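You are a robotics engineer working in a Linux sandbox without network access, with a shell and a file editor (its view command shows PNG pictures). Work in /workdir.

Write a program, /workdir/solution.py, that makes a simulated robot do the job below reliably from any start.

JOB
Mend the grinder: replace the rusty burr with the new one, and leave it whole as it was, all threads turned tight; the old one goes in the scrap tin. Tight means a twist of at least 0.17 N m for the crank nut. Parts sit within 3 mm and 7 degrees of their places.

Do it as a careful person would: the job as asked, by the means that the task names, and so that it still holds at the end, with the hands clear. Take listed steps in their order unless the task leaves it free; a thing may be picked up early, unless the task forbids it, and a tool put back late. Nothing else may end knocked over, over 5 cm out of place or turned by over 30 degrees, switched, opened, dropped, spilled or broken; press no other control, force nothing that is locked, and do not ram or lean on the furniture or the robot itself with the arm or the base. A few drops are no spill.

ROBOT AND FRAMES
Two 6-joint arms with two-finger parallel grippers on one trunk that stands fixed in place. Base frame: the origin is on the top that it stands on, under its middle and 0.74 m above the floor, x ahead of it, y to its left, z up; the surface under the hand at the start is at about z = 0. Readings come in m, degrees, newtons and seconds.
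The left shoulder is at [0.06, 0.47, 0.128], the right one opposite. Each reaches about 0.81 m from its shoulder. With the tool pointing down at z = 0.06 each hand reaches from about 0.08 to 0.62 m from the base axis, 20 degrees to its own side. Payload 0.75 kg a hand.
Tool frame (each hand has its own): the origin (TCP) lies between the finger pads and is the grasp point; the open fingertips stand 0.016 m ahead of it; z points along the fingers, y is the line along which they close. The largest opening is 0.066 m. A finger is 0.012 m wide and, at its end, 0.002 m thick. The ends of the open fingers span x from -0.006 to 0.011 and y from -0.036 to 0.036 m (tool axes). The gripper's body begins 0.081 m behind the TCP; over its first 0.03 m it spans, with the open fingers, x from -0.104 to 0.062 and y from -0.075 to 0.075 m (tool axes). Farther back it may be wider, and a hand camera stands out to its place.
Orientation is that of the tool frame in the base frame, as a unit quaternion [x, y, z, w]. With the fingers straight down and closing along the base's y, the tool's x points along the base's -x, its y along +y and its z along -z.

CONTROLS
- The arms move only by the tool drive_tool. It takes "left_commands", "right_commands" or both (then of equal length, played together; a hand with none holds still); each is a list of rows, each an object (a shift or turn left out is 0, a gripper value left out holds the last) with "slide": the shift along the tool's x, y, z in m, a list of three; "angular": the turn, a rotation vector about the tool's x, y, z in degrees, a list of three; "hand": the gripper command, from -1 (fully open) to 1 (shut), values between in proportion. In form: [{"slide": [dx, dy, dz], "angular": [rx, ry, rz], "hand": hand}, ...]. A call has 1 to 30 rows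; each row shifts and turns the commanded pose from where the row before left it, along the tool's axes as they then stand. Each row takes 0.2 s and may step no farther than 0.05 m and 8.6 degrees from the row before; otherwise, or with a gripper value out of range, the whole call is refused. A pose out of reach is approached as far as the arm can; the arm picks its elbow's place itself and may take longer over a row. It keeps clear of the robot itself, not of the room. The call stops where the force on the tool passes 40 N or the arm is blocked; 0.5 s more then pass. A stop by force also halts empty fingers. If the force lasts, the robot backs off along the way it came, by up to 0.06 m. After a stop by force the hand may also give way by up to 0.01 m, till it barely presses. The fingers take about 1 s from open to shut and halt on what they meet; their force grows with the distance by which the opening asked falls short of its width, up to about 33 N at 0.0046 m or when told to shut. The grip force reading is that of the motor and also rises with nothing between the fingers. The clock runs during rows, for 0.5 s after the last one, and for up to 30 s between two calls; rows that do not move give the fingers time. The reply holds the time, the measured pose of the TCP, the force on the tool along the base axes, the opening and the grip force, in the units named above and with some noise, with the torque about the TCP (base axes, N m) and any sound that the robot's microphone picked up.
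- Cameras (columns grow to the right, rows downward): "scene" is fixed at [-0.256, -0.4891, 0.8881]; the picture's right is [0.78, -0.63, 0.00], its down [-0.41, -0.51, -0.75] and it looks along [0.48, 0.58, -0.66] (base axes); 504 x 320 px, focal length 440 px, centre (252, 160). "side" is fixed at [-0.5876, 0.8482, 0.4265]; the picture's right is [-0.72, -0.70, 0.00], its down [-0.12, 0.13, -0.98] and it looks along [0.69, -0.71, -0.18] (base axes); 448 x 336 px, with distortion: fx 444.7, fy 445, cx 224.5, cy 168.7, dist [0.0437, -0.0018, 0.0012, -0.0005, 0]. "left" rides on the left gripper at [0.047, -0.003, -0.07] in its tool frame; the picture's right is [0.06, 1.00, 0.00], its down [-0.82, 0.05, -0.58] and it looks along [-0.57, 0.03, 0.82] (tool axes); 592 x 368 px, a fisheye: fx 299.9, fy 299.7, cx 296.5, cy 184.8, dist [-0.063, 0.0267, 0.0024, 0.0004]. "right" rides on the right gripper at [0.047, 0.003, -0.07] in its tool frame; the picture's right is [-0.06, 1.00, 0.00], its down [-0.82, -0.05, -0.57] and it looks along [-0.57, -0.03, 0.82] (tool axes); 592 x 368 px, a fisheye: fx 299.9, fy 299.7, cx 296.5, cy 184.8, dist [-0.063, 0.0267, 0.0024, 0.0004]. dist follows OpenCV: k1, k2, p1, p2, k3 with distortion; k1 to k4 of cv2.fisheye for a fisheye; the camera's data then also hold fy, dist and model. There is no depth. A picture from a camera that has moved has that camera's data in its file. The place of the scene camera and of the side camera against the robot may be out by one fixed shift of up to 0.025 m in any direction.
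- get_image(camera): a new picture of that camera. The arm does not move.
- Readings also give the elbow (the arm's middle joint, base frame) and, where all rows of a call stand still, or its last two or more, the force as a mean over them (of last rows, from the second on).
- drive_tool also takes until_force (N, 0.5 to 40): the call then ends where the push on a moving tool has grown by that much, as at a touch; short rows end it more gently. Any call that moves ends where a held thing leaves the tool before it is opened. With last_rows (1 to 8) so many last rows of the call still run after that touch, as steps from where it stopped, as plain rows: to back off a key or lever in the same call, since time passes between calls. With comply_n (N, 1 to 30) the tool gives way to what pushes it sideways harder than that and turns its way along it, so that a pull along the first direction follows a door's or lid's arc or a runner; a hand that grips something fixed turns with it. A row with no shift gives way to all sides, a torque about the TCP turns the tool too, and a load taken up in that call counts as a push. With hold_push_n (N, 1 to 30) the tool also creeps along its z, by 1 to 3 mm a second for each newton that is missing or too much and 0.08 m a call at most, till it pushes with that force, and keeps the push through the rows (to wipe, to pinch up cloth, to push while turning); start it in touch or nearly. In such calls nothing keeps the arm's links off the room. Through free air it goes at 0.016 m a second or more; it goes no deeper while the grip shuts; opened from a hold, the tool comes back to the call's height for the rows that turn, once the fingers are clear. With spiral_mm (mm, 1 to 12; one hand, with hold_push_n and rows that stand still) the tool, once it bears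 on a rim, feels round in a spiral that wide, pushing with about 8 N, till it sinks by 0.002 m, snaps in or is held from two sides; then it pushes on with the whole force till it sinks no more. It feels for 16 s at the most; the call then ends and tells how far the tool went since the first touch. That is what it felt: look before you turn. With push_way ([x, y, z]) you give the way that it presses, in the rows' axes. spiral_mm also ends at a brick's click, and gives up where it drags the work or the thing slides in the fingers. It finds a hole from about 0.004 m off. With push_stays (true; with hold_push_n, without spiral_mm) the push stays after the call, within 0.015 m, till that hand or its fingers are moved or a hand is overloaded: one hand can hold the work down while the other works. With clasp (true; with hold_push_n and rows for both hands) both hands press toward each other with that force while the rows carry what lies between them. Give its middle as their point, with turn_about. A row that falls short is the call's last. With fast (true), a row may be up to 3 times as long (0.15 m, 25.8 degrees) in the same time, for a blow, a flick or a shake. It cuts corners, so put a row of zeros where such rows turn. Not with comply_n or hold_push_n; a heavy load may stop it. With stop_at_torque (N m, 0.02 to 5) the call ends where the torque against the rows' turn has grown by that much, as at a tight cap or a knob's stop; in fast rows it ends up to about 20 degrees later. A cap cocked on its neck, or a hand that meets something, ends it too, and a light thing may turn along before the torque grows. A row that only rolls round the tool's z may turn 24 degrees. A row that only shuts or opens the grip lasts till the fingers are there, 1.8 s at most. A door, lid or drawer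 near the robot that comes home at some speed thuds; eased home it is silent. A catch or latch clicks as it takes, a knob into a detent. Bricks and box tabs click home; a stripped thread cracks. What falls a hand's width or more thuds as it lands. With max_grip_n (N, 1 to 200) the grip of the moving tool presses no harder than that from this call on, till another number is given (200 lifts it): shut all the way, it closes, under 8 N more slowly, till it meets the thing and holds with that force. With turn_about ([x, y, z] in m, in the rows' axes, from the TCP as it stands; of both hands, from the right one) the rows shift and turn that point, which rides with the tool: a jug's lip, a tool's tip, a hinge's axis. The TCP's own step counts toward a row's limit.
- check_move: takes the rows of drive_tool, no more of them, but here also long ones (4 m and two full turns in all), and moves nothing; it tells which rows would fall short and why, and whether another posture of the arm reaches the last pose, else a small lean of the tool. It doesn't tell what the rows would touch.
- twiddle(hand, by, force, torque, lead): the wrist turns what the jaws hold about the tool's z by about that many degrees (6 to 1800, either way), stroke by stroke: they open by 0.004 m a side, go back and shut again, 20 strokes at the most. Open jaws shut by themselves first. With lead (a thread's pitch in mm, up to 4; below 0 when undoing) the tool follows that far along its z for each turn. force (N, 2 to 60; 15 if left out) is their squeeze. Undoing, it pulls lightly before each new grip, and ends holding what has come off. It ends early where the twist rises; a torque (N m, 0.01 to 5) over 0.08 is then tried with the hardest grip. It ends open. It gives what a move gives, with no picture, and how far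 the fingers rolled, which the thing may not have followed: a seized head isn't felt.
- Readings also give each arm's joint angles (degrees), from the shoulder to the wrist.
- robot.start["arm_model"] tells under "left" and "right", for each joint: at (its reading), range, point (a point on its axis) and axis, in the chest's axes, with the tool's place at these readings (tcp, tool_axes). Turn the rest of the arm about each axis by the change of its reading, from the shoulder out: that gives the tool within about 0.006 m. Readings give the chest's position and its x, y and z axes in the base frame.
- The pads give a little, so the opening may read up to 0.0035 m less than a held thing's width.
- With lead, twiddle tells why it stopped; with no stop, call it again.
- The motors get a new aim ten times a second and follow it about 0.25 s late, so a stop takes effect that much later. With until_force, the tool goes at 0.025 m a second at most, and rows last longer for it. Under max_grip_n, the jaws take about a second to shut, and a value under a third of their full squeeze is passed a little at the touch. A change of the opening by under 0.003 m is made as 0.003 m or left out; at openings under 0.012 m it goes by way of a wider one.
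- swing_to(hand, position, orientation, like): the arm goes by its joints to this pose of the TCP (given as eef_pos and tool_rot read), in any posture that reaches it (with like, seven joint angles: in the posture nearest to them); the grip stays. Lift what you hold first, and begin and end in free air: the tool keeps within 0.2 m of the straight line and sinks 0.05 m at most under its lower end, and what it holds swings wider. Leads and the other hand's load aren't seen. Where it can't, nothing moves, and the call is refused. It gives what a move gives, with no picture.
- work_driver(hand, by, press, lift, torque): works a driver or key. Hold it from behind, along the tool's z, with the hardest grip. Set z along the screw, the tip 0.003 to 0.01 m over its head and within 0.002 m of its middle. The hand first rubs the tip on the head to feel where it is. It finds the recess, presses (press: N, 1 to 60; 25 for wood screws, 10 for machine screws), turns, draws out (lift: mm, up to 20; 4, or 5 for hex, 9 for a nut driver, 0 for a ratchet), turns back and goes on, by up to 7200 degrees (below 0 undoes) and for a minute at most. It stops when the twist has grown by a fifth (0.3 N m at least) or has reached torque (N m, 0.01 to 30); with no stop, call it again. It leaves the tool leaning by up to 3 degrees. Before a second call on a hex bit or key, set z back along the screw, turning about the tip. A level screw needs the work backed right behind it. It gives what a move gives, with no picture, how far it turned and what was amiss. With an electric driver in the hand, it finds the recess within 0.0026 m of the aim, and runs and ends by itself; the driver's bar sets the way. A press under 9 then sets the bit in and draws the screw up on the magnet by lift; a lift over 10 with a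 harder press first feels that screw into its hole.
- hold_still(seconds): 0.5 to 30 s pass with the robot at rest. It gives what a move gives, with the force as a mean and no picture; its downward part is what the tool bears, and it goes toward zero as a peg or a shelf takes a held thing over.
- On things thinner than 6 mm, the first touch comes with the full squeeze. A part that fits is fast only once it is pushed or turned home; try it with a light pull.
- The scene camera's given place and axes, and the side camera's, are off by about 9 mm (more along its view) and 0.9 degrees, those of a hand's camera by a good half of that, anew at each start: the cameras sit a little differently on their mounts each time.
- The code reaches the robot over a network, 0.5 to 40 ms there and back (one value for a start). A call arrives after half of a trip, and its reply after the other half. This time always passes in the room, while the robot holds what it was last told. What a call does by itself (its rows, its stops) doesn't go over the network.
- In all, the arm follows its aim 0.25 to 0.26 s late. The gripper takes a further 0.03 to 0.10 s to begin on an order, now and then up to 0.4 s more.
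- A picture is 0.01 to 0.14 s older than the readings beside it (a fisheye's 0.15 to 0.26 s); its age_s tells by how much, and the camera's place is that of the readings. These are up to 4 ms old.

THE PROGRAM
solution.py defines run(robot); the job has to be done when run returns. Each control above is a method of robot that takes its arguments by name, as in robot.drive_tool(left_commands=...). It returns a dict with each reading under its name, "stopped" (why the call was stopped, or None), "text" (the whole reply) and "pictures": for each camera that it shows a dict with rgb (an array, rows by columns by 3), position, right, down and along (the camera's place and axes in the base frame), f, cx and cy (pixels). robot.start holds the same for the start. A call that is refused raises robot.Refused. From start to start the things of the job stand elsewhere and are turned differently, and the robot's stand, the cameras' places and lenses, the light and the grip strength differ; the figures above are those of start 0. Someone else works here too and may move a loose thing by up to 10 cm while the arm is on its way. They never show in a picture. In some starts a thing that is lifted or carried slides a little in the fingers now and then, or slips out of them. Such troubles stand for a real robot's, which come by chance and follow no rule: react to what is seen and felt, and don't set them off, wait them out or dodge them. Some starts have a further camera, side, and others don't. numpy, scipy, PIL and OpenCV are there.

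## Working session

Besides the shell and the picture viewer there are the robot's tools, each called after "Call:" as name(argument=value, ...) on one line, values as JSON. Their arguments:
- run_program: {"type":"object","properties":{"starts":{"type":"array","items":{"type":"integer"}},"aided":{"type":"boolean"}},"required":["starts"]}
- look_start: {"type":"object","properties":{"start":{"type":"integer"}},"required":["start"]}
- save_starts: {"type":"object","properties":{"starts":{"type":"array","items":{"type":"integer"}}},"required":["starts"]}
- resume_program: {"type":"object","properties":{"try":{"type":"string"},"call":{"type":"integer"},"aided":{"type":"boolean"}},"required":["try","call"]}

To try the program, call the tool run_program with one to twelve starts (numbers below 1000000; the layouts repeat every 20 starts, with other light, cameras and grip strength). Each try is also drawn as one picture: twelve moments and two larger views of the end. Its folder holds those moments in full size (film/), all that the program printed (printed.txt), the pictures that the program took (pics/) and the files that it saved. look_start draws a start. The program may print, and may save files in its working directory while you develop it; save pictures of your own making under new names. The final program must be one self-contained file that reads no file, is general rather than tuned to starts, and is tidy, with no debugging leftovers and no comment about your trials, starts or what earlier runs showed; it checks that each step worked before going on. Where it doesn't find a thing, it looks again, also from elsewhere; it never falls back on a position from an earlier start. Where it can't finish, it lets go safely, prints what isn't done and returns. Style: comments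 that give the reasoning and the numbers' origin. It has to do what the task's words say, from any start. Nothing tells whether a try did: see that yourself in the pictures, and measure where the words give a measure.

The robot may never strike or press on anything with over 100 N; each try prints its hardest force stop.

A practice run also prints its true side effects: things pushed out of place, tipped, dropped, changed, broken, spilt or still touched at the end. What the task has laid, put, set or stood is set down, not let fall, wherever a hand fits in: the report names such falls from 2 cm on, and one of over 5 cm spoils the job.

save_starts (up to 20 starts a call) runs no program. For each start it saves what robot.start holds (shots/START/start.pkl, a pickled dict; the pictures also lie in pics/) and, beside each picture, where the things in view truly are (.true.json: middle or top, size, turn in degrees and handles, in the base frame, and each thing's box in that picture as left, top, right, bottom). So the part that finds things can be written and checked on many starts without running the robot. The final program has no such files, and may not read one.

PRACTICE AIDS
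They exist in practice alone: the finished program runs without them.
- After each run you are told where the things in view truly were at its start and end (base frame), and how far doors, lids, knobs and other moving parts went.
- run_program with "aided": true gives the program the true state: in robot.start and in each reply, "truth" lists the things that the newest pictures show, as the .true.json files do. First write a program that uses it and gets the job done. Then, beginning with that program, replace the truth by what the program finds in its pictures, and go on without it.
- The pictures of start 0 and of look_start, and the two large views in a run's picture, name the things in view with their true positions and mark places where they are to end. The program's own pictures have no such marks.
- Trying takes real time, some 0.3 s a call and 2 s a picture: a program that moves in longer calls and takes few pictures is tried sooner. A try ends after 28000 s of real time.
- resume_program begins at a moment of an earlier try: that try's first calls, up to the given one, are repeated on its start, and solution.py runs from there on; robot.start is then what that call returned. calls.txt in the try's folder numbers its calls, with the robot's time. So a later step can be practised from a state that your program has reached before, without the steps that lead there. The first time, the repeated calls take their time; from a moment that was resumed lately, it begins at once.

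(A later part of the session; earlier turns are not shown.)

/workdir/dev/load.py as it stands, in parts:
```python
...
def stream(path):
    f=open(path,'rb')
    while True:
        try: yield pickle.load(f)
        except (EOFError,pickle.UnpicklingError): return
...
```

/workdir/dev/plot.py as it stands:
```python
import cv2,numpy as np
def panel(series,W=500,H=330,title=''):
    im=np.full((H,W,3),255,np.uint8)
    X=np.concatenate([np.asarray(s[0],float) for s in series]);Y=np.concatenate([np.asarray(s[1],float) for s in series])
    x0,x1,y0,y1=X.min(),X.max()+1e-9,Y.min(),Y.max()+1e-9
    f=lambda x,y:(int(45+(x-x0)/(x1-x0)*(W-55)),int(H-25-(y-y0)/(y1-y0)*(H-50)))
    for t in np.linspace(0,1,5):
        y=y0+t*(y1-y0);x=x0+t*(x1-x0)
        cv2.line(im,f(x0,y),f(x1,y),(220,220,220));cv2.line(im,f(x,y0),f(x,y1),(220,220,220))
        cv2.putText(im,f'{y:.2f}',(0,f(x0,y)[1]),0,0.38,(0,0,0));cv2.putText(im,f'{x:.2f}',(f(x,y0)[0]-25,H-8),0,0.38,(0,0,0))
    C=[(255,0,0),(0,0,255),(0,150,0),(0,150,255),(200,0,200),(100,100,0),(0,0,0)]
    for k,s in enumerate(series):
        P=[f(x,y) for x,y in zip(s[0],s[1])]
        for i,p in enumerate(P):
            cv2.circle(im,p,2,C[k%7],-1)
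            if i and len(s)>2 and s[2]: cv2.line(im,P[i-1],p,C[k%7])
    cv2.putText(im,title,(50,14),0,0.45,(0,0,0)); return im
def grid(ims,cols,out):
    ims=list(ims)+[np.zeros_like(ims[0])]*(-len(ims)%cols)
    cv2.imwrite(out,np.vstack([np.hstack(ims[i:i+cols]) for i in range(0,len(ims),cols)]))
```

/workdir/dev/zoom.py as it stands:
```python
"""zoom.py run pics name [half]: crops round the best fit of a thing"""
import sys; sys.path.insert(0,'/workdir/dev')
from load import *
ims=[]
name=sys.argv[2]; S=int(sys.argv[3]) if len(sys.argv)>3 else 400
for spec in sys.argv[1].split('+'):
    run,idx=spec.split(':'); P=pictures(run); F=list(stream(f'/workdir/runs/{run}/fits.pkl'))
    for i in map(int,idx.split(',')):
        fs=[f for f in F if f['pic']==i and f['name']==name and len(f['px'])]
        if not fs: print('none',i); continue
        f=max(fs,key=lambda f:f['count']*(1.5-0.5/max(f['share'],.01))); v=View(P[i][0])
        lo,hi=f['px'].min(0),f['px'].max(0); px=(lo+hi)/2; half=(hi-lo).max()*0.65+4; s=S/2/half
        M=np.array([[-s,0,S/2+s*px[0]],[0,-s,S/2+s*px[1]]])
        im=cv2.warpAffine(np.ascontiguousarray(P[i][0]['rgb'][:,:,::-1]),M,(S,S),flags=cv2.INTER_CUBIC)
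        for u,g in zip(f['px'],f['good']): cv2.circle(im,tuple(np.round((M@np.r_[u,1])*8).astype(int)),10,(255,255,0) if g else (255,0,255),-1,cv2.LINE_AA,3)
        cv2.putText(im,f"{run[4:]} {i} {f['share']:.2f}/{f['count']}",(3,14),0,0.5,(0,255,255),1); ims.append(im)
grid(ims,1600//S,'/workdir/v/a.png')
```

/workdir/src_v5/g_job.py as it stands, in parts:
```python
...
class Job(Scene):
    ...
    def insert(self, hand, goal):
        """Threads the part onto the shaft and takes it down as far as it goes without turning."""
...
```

```bash
cd /workdir && awk '/===== put the crank back/{p=1} /===== screw/{p=0} p' runs/033_start57/out.txt | sed -n '12,75p' | cut -c1-120; python3 dev/zoom.py 033_start57:52,53,61,62+033_start55:55,56 "crank" 420
```

```text
[395 p53 609s]   calibrate right [ 0.61  0.81 -0.06  0.32  0.08 -1.24] 0.9 100
[395 p53 609s]   weigh crank [ 0.58  0.12 -1.09  0.12  4.07 -0.15] 0.71 60
[395 p53 609s]   over gate [-0.64  1.25 40.58 -3.94 -0.4   0.23] at [297.7 -88.1 232.6] yaw 0.8 tilt 4.0 | truth@395 [29
[401 p53 614s]     creep [ 0.3  -0.18 28.5  -0.29  0.38  0.  ] 0.0 [4.7 9.3 3.7]
[402 p53 615s]     creep [-0.82  0.69 27.52 -0.05  0.67  0.06] 0.0 [6.3 9.8 2.2]
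[403 p53 616s]     creep [ 0.04 -0.37 26.05 -0.05  0.69  0.04] 0.0 [ 5.2 10.2  2.7]
[404 p53 617s]     creep [ 0.16 -0.59 24.57 -0.07  0.68 -0.05] 0.0 [5.7 9.7 2.4]
[405 p53 617s]     creep [ 0.48 -0.07 24.7   0.1   0.59 -0.08] 2.1 [4.6 8.8 2. ]
[406 p53 618s]     creep [ 0.2  -0.27 21.98 -0.02  0.64 -0.1 ] 0.0 [5.5 9.1 2.3]
[407 p53 619s]     creep [ 0.31 -0.48 19.07 -0.05  0.65 -0.11] 0.0 [4.4 9.1 1.4]
[408 p53 620s]     creep [ 0.49 -0.22 19.17  0.07  0.6  -0.13] 2.1 [5.4 7.7 2.9]
[409 p53 620s]     creep [ 0.54 -0.46 16.91  0.06  0.6  -0.22] 0.0 [4.5 8.2 2.8]
[410 p53 621s]     creep [-0.62 -0.04 14.25  0.2   0.89  0.11] 0.0 [4.9 8.9 2.4]
[411 p53 622s]     creep [-0.36 -0.07 13.32  0.24  0.91  0.14] 0.0 [5.3 8.5 3. ]
[412 p53 622s]     creep [-0.23 -0.01 13.03  0.32  0.88  0.11] 0.7 [5.7 7.6 2.5]
[413 p53 623s]     creep [ 0.18 -0.1  12.55  0.38  0.7   0.08] 2.2 [3.8 7.1 4. ]
[414 p53 624s]     creep [ 0.15 -0.26 12.56  0.69  0.57 -0.1 ] 4.2 [4.9 7.4 4.6]
[415 p53 625s]     creep [ 0.21 -0.32 12.7   0.8   0.5  -0.17] 6.4 [2.9 5.5 6.9]
[415 p53 625s]     peck 1.2 0.0 0.0
[419 p53 628s]     creep [ 0.4  -0.2  18.65 -0.07 -0.1   0.08] 1.6 [5.4 9.4 1.7]
[420 p53 629s]     creep [ 0.16 -0.22 15.73 -0.13 -0.05  0.04] 0.0 [ 5.5 10.   2.1]
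[421 p53 630s]     creep [ 0.17 -0.03 15.39 -0.08 -0.11  0.04] 1.7 [4.9 6.2 1.8]
[422 p53 630s]     creep [-0.31 -0.26 12.61  0.11 -0.09  0.01] 0.0 [5.7 7.8 2.9]
[423 p53 631s]     creep [-0.36 -0.22 12.6   0.14 -0.11  0.08] 1.0 [5.6 7.4 3.2]
[424 p53 632s]     creep [-0.37 -0.21 12.63  0.28 -0.2   0.07] 3.0 [3.7 5.6 5.4]
[425 p53 633s]     creep [-0.47 -0.26 12.66  0.45 -0.32  0.05] 5.0 [4.3 5.3 6.2]
[426 p53 633s]     creep [-0.54 -0.36 12.66  0.83 -0.56 -0.03] 7.0 [4.5 2.7 7.6]
[426 p53 633s]     peck -0.5999999999999998 1.0392304845413263 0.0
[431 p53 638s]     creep [ 0.47 -0.76 15.61 -0.24  0.16  0.1 ] 0.0 [ 1.7 -1.3  4.5]
[432 p53 638s]     creep [ 0.08 -0.96 13.89 -0.26  0.26  0.08] 0.0 [ 2.  -0.7  5. ]
[433 p53 639s]     creep [ 0.08 -0.87 13.7  -0.27  0.27  0.08] 0.8 [-0.1 -3.   4. ]
[434 p53 640s]     creep [ 0.16 -1.07 12.52 -0.22  0.26  0.03] 0.0 [ 0.4 -3.8  9.9]
[435 p53 641s]     creep [ 0.17 -1.22 12.55  0.12  0.39  0.03] 1.0 [ 1.4 -3.4 11.2]
[436 p53 641s]     creep [ 0.17 -0.65 12.2   0.47  0.45 -0.01] 2.7 [ 1.4 -5.6 13.2]
[436 p53 641s]     peck -0.6000000000000004 -1.039230484541326 0.0
[440 p53 645s]     creep [ 0.09  0.3  18.23 -0.15 -0.43 -0.02] 1.0 [4.8 8.3 2.4]
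[441 p53 646s]     creep [ 0.26  0.34 16.43 -0.08 -0.47 -0.12] 0.0 [4.7 8.2 2.7]
[442 p53 646s]     creep [ 0.05 -0.01 13.5  -0.2  -0.42 -0.15] 0.0 [5.7 9.5 2.9]
[443 p53 647s]     creep [ 0.17  0.11 12.81 -0.14 -0.53  0.36] 0.0 [4.5 8.9 2.5]
[444 p53 648s]     creep [ 0.39  0.16 12.35  0.04 -0.59 -0.03] 0.5 [5.9 8.4 2.8]
[445 p53 649s]     creep [ 0.23 -0.04 12.34 -0.03 -0.51 -0.22] 2.5 [4.1 6.4 2.6]
[446 p53 649s]     creep [ 0.26  0.08 12.35  0.15 -0.61 -0.25] 4.5 [3.6 7.8 6.3]
[447 p53 650s]     creep [ 0.3  -0.08 12.38  0.52 -0.82 -0.34] 6.6 [3.6 7.6 6.4]
[447 p53 650s]     peck 0.6000000000000001 1.0392304845413263 2.0
[451 p53 654s]     creep [ 0.82 -0.29 15.74  0.05  0.11 -0.06] 0.0 [1.3 0.8 3.1]
[452 p53 654s]     creep [ 0.75 -0.35 13.24  0.24  0.41  0.2 ] 0.0 [1.5 1.6 4.1]
[453 p53 655s]     creep [ 0.77 -0.44 13.17  0.32  0.62  0.12] 0.9 [-2.  -4.   2.1]
[454 p53 656s]     creep [ 0.73 -0.44 12.69  0.38  0.74  0.03] 2.5 [ 0.5 -1.9  4.3]
[455 p53 657s]     creep [ 0.77 -0.53 12.37  0.68  0.87 -0.14] 4.1 [2.7 0.8 9.5]
[456 p53 657s]     creep [ 0.75 -0.63 12.39  0.95  0.81 -0.22] 6.2 [ 2.9  0.1 12. ]
[456 p53 657s]     peck -1.2 1.4695761589768236e-16 -2.0
[459 p53 660s]     creep [ 0.05  0.56 20.04  0.21 -0.37 -0.  ] 0.0 [4.2 6.3 3.4]
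[460 p53 661s]     creep [-0.06  0.04 16.7   0.09 -0.33 -0.06] 0.0 [5.7 8.2 2.3]
[461 p53 662s]     creep [-0.13  0.53 15.13  0.18 -0.35 -0.08] 0.0 [5.8 6.9 2.7]
[462 p53 662s]     creep [-0.04  0.52 14.63  0.19 -0.36 -0.1 ] 0.0 [4.4 7.3 2.4]
[463 p53 663s]     creep [ 0.06  0.6  12.96  0.23 -0.39 -0.13] 0.0 [4.5 6.5 2.8]
[464 p53 664s]     creep [ 0.1   0.51 12.23  0.31 -0.56  0.38] 0.0 [5.9 7.8 4.2]
[465 p53 665s]     creep [ 0.06  0.45 12.25  0.33 -0.63  0.41] 1.0 [4.9 6.4 5.5]
[466 p53 665s]     creep [-0.01  0.44 12.28  0.55 -0.76  0.43] 3.0 [2.9 5.  7.1]
[467 p53 666s]     creep [-0.08  0.36 12.3   0.77 -0.88  0.39] 5.1 [2.2 4.9 8.3]
[468 p53 667s]     creep [-0.08  0.35 12.39  0.96 -0.99  0.36] 7.2 [3.3 4.5 8.4]
[468 p53 667s]     peck 0.6000000000000001 -1.0392304845413263 2.0
[472 p53 670s]     creep [ 0.56  0.2  16.76 -0.08 -0.1   0.05] 0.0 [6.2 9.6 2.2]
[473 p53 671s]     creep [ 0.23 -0.02 14.25 -0.12 -0.07  0.01] 0.0 [ 6.  10.7  2.6]
```

View /workdir/v/a.png

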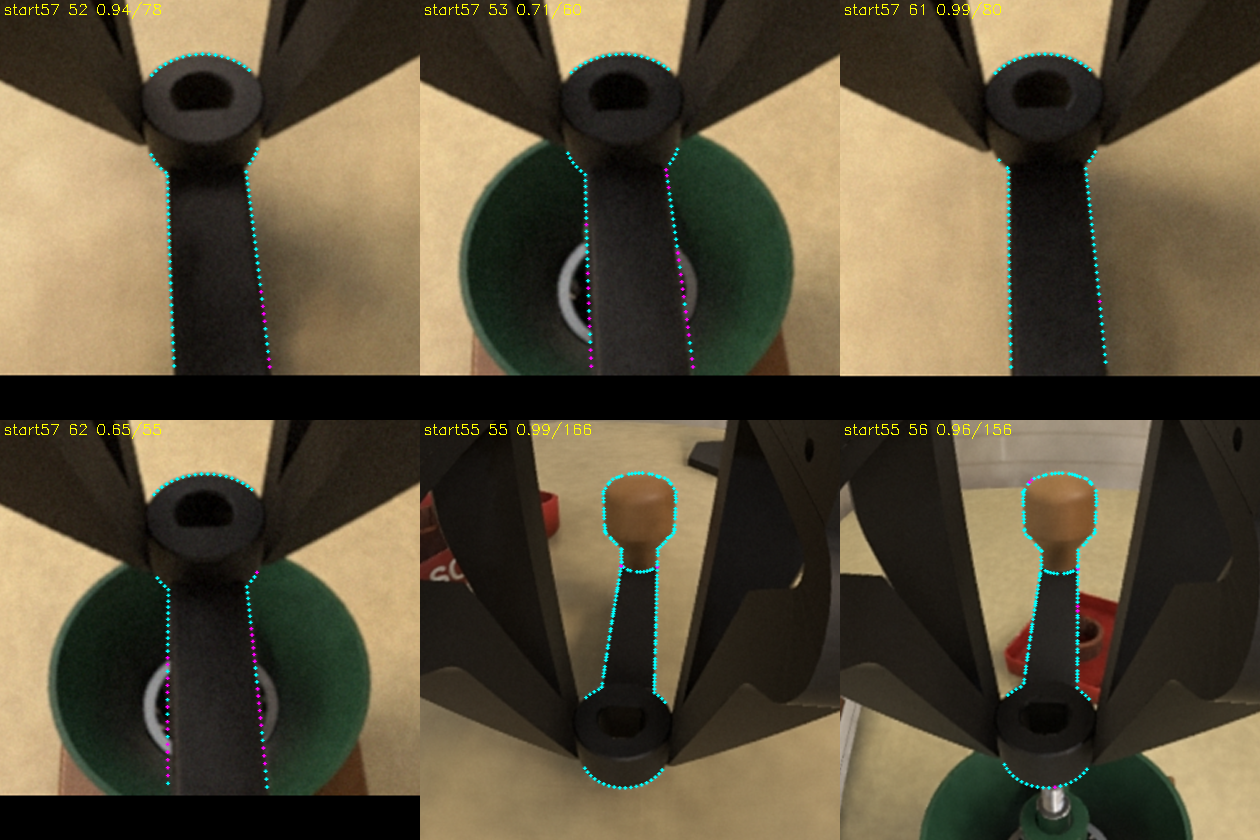

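```bash
cd /workdir && cat > dev/truthat.py <<'E'
import sys,re; sys.path.insert(0,'/workdir/dev')
from load import *
run,name=sys.argv[1:3]; calls=set(map(int,sys.argv[3].split(',')))
for i,(n,k,r) in enumerate(stream(f'/workdir/runs/{run}/log.pkl')):
    if i in calls:
        for t in r.get('truth') or []:
            if t['name']==name and 'centre' in t: print(i,{k:v for k,v in t.items() if k not in('box','boxes','name')})
E
python3 dev/truthat.py 033_start57 "grinder crank" 383,387,395,401,411,415,426,436,447,456,468,480,488,498,508,523,541,552,556,673,693,702,716,730,737 | cut -c1-250; grep -A60 "^\[673 p62 854s\]   over" runs/033_start57/out.txt | cut -c1-110
```

```text
383 {'centre': [0.067, -0.221, 0.02], 'size': [0.106, 0.026, 0.04], 'yaw': -63.0, 'tilt': 0, 'foot_top_z': [0.0, 0.04]}
387 {'centre': [0.066, -0.22, 0.041], 'size': [0.106, 0.026, 0.04], 'yaw': -62.0, 'tilt': 0, 'foot_top_z': [0.02, 0.061]}
395 {'centre': [0.295, -0.09, 0.23], 'size': [0.106, 0.026, 0.04], 'yaw': -90.0, 'tilt': 2, 'foot_top_z': [0.209, 0.252]}
401 {'centre': [0.296, -0.092, 0.216], 'size': [0.106, 0.026, 0.04], 'yaw': -90.0, 'tilt': 2, 'foot_top_z': [0.194, 0.238]}
411 {'centre': [0.296, -0.092, 0.2], 'size': [0.106, 0.026, 0.04], 'yaw': -90.0, 'tilt': 3, 'foot_top_z': [0.177, 0.223]}
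415 {'centre': [0.296, -0.092, 0.199], 'size': [0.106, 0.026, 0.04], 'yaw': -90.0, 'tilt': 3, 'foot_top_z': [0.176, 0.222]}
426 {'centre': [0.297, -0.092, 0.199], 'size': [0.106, 0.026, 0.04], 'yaw': -90.0, 'tilt': 3, 'foot_top_z': [0.176, 0.222]}
436 {'centre': [0.296, -0.091, 0.201], 'size': [0.106, 0.026, 0.04], 'yaw': -90.0, 'tilt': 1, 'foot_top_z': [0.181, 0.221]}
447 {'centre': [0.296, -0.093, 0.201], 'size': [0.106, 0.026, 0.04], 'yaw': -90.0, 'tilt': 0, 'foot_top_z': [0.181, 0.221]}
456 {'centre': [0.299, -0.091, 0.201], 'size': [0.106, 0.026, 0.04], 'yaw': -88.0, 'tilt': 1, 'foot_top_z': [0.18, 0.221]}
468 {'centre': [0.294, -0.091, 0.201], 'size': [0.106, 0.026, 0.04], 'yaw': -92.0, 'tilt': 1, 'foot_top_z': [0.18, 0.221]}
480 {'centre': [0.298, -0.093, 0.201], 'size': [0.106, 0.026, 0.04], 'yaw': -88.0, 'tilt': 0, 'foot_top_z': [0.18, 0.221]}
488 {'centre': [0.298, -0.091, 0.201], 'size': [0.106, 0.026, 0.04], 'yaw': -90.0, 'tilt': 0, 'foot_top_z': [0.181, 0.221]}
498 {'centre': [0.296, -0.091, 0.2], 'size': [0.106, 0.026, 0.04], 'yaw': -90.0, 'tilt': 2, 'foot_top_z': [0.179, 0.221]}
508 {'centre': [0.296, -0.094, 0.201], 'size': [0.106, 0.026, 0.04], 'yaw': -90.0, 'tilt': 1, 'foot_top_z': [0.18, 0.221]}
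523 {'centre': [0.31, -0.089, 0.201], 'size': [0.106, 0.026, 0.04], 'yaw': -73.0, 'tilt': 2, 'foot_top_z': [0.18, 0.222]}
541 {'centre': [0.301, -0.094, 0.2], 'size': [0.106, 0.026, 0.04], 'yaw': -81.0, 'tilt': 1, 'foot_top_z': [0.179, 0.221]}
552 {'centre': [0.308, -0.093, 0.201], 'size': [0.106, 0.026, 0.04], 'yaw': -72.0, 'tilt': 2, 'foot_top_z': [0.18, 0.222]}
556 {'centre': [0.309, -0.092, 0.222], 'size': [0.106, 0.026, 0.04], 'yaw': -72.0, 'tilt': 3, 'foot_top_z': [0.199, 0.244]}
673 {'centre': [0.296, -0.093, 0.231], 'size': [0.106, 0.026, 0.04], 'yaw': -90.0, 'tilt': 1, 'foot_top_z': [0.21, 0.252]}
693 {'centre': [0.297, -0.092, 0.199], 'size': [0.106, 0.026, 0.04], 'yaw': -90.0, 'tilt': 2, 'foot_top_z': [0.177, 0.222]}
702 {'centre': [0.298, -0.092, 0.2], 'size': [0.106, 0.026, 0.04], 'yaw': -90.0, 'tilt': 2, 'foot_top_z': [0.179, 0.221]}
716 {'centre': [0.296, -0.092, 0.199], 'size': [0.106, 0.026, 0.04], 'yaw': -90.0, 'tilt': 3, 'foot_top_z': [0.176, 0.222]}
730 {'centre': [0.295, -0.092, 0.193], 'size': [0.106, 0.026, 0.04], 'yaw': -90.0, 'tilt': 2, 'foot_top_z': [0.171, 0.215]}
737 {'centre': [0.295, -0.092, 0.188], 'size': [0.106, 0.026, 0.04], 'yaw': -90.0, 'tilt': 2, 'foot_top_z': [0.166, 0.21]}
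[673 p62 854s]   over gate [-0.59 -1.37 41.92 -2.49 -0.15 -0.23] at [297.5 -90.7 232.8] yaw 0.4 tilt 2.5 | tru
[678 p62 859s]     creep [ 0.38  0.22 31.6   0.09 -0.07 -0.07] 0.0 [5.4 8.5 3.6]
[679 p62 860s]     creep [ 0.58  0.06 30.7   0.1  -0.06 -0.11] 1.1 [5.1 8.1 2.8]
[680 p62 860s]     creep [-0.8   0.59 26.98  0.22  0.2   0.42] 0.0 [4.2 9.  1.8]
[681 p62 861s]     creep [ 0.33  0.04 26.97  0.21  0.07  0.31] 1.0 [4.9 7.6 1.2]
[682 p62 862s]     creep [ 0.94  0.2  24.02  0.22  0.01 -0.27] 0.0 [7.1 9.7 2.2]
[683 p62 863s]     creep [ 1.05  0.05 22.12  0.24  0.06 -0.33] 0.0 [5.8 9.8 3.3]
[684 p62 864s]     creep [ 1.22  0.1  19.87  0.24  0.05 -0.38] 0.0 [6.  9.3 3. ]
[685 p62 864s]     creep [ 1.26  0.09 19.66  0.27 -0.05 -0.14] 1.8 [5.6 8.1 3.3]
[686 p62 865s]     creep [ 0.97  0.09 19.41  0.42  0.2   0.13] 3.5 [3.7 5.7 1.2]
[687 p62 866s]     creep [-1.07  0.04 15.58  0.38  0.79  0.1 ] 0.0 [4.6 9.1 3.1]
[688 p62 866s]     creep [ 0.6  -0.2  14.56  0.33  0.28 -0.21] 0.0 [5.5 7.9 2.9]
[689 p62 867s]     creep [ 0.74 -0.12 12.71  0.39  0.33 -0.27] 0.0 [4.5 8.5 2.5]
[690 p62 868s]     creep [ 0.82 -0.16 12.3   0.52  0.2  -0.12] 0.6 [5.5 8.8 1.8]
[691 p62 869s]     creep [ 0.41 -0.4  12.32  0.46  0.24 -0.01] 2.6 [5.6 8.2 5.5]
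[692 p62 869s]     creep [ 0.68  0.02 12.35  0.6   0.15  0.01] 4.6 [4.6 6.3 6. ]
[693 p62 870s]     creep [ 0.56 -0.1  12.39  0.91 -0.02 -0.03] 6.7 [5.1 6.7 6.7]
[693 p62 870s]     peck 1.2 0.0 0.0
[696 p62 873s]     creep [-0.02  0.28 17.47 -0.25 -0.17  0.06] 0.0 [ 0.1 -1.1  3.5]
[697 p62 874s]     creep [ 0.01  0.27 13.76 -0.29 -0.22  0.01] 0.0 [2.4 1.3 2.9]
[698 p62 874s]     creep [-0.06  0.39 13.53 -0.32 -0.2   0.02] 0.8 [ 0.9 -0.2  3.4]
[699 p62 875s]     creep [-0.15  0.39 12.53 -0.32 -0.19  0.01] 0.0 [ 2.3  1.4 10. ]
[700 p62 876s]     creep [-0.15  0.36 12.55 -0.27 -0.27  0.01] 1.0 [1.9 2.2 9.9]
[701 p62 877s]     creep [-0.23  0.29 12.66 -0.05 -0.39 -0.03] 3.1 [ 1.7  1.6 11.5]
[702 p62 877s]     creep [-0.23  0.26 12.69  0.02 -0.48  0.14] 5.2 [ 0.8  2.3 12.5]
[702 p62 877s]     peck -0.5999999999999998 1.0392304845413263 0.0
[708 p62 882s]     creep [ 1.05 -1.02 19.57  0.16  0.25 -0.16] 2.0 [5.4 4.2 3. ]
[709 p62 883s]     creep [ 0.74 -1.09 18.05  0.18  0.39 -0.21] 0.0 [4.5 3.2 4.6]
[710 p62 884s]     creep [ 0.67 -1.02 16.02  0.42  0.35 -0.34] 0.0 [5.1 2.6 5.1]
[711 p62 885s]     creep [ 0.74 -1.13 15.76  0.68  0.66  0.12] 1.7 [4.  0.7 5. ]
[712 p62 885s]     creep [ 0.38 -1.26 12.41  0.9   0.67  0.02] 0.0 [ 4.6 -0.1  5. ]
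[713 p62 886s]     creep [ 0.4  -1.23 12.4   0.93  0.65  0.02] 1.0 [ 4.3 -0.8  5.1]
[714 p62 887s]     creep [ 0.3  -1.34 12.56  1.09  0.61 -0.01] 3.1 [ 3.  -1.   7.1]
[715 p62 888s]     creep [ 0.33 -1.45 12.49  1.5   0.7  -0.23] 5.1 [ 3.7 -2.5  8.7]
[716 p62 888s]     creep [ 0.34 -1.42 12.52  1.63  0.63 -0.06] 7.1 [ 2.  -5.1  9.9]
[716 p62 888s]     peck -0.6000000000000004 -1.039230484541326 0.0
[720 p62 892s]     creep [ 0.03  0.56 16.36 -0.06 -0.14 -0.05] 0.0 [4.3 8.8 1.5]
[721 p62 893s]     creep [ 0.04  0.46 14.57 -0.07 -0.15 -0.08] 0.0 [4.6 8.7 1.4]
[722 p62 894s]     creep [ 0.21  0.41 13.92 -0.06 -0.16 -0.11] 0.0 [ 4.5 10.   2.3]
[723 p62 894s]     creep [ 0.85 -0.01 12.67 -0.12 -0.45  0.33] 0.0 [4.4 9.1 3. ]
[724 p62 895s]     creep [-0.01  0.74 12.53  0.17 -0.15  0.28] 0.9 [1.8 3.6 0. ]
[725 p62 896s]     creep [-0.22  0.43 11.4   0.33 -0.19 -0.2 ] 0.0 [5.3 7.6 2.3]
[726 p62 896s]     creep [-0.28  0.27 11.22  0.29 -0.14 -0.26] 0.8 [4.6 7.1 2.1]
[727 p62 897s]     creep [-0.38  0.51 10.31  0.33 -0.16 -0.26] 1.9 [3.2 5.8 1.7]
[728 p62 898s]     creep [-0.21  0.66  9.56  0.42 -0.19 -0.3 ] 3.2 [3.1 4.5 1.9]
[729 p62 899s]     creep [-0.38  0.41  6.47  0.42 -0.13 -0.36] 0.0 [2.6 4.4 2.1]
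[730 p62 899s]     creep [-0.29  0.64  5.86  0.41 -0.19 -0.36] 1.4 [1.6 4.7 3.3]
[731 p62 900s]     creep [-0.7   0.66  3.85  0.4  -0.29  0.12] 0.0 [1.6 5.6 2.3]
[732 p62 901s]     creep [-0.46  0.76  2.25  0.45 -0.38  0.15] 0.0 [3.  5.9 4. ]
[733 p62 902s]     creep [-0.63  0.59  0.75  0.43 -0.37  0.13] 0.0 [2.7 7.7 2.4]
[734 p62 902s]     creep [-0.63  0.59  0.75  0.43 -0.37  0.13] 1.0 [3.4 7.6 3.7]
[735 p62 903s]     creep [-0.71  0.5   0.74  0.6  -0.46  0.09] 3.0 [2.8 6.9 6.7]
[736 p62 904s]     creep [-0.72  0.48  0.86  0.68 -0.52  0.08] 5.1 [0.5 4.1 7.7]
[737 p62 904s]     creep [-0.83  0.43  0.86  0.82 -0.61  0.06] 7.1 [1.3 4.4 8.5]
[737 p62 904s]   home [-0.83  0.43  0.86  0.82 -0.61  0.06] at [296.8 -90.1 189.2] yaw 0.7 tilt 1.0 | truth@73
[743 p63 913s]   calibrate right [ 0.6   0.11  0.09 -0.23  0.17  0.35] 0.81 287
[743 p63 913s]   mounted crank [-0.56  0.55  0.62  6.17  1.13  2.83] 0.82 at [300.2 -90.7 184.9] yaw 3.4 tilt 
[746 p64 920s]   calibrate right [-0.28  0.35 -1.29 -0.1  -0.17 -0.25] 0.74 200
[746 p64 920s]   mounted crank [-0.45  0.26  0.17  3.59  0.89 -0.52] 0.81 at [297.7 -90.4 186.5] yaw 0.1 tilt 
[746 p64 920s] ===== screw the crank nut tight
[746 p64 920s] checkpoint 8 call 746
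```

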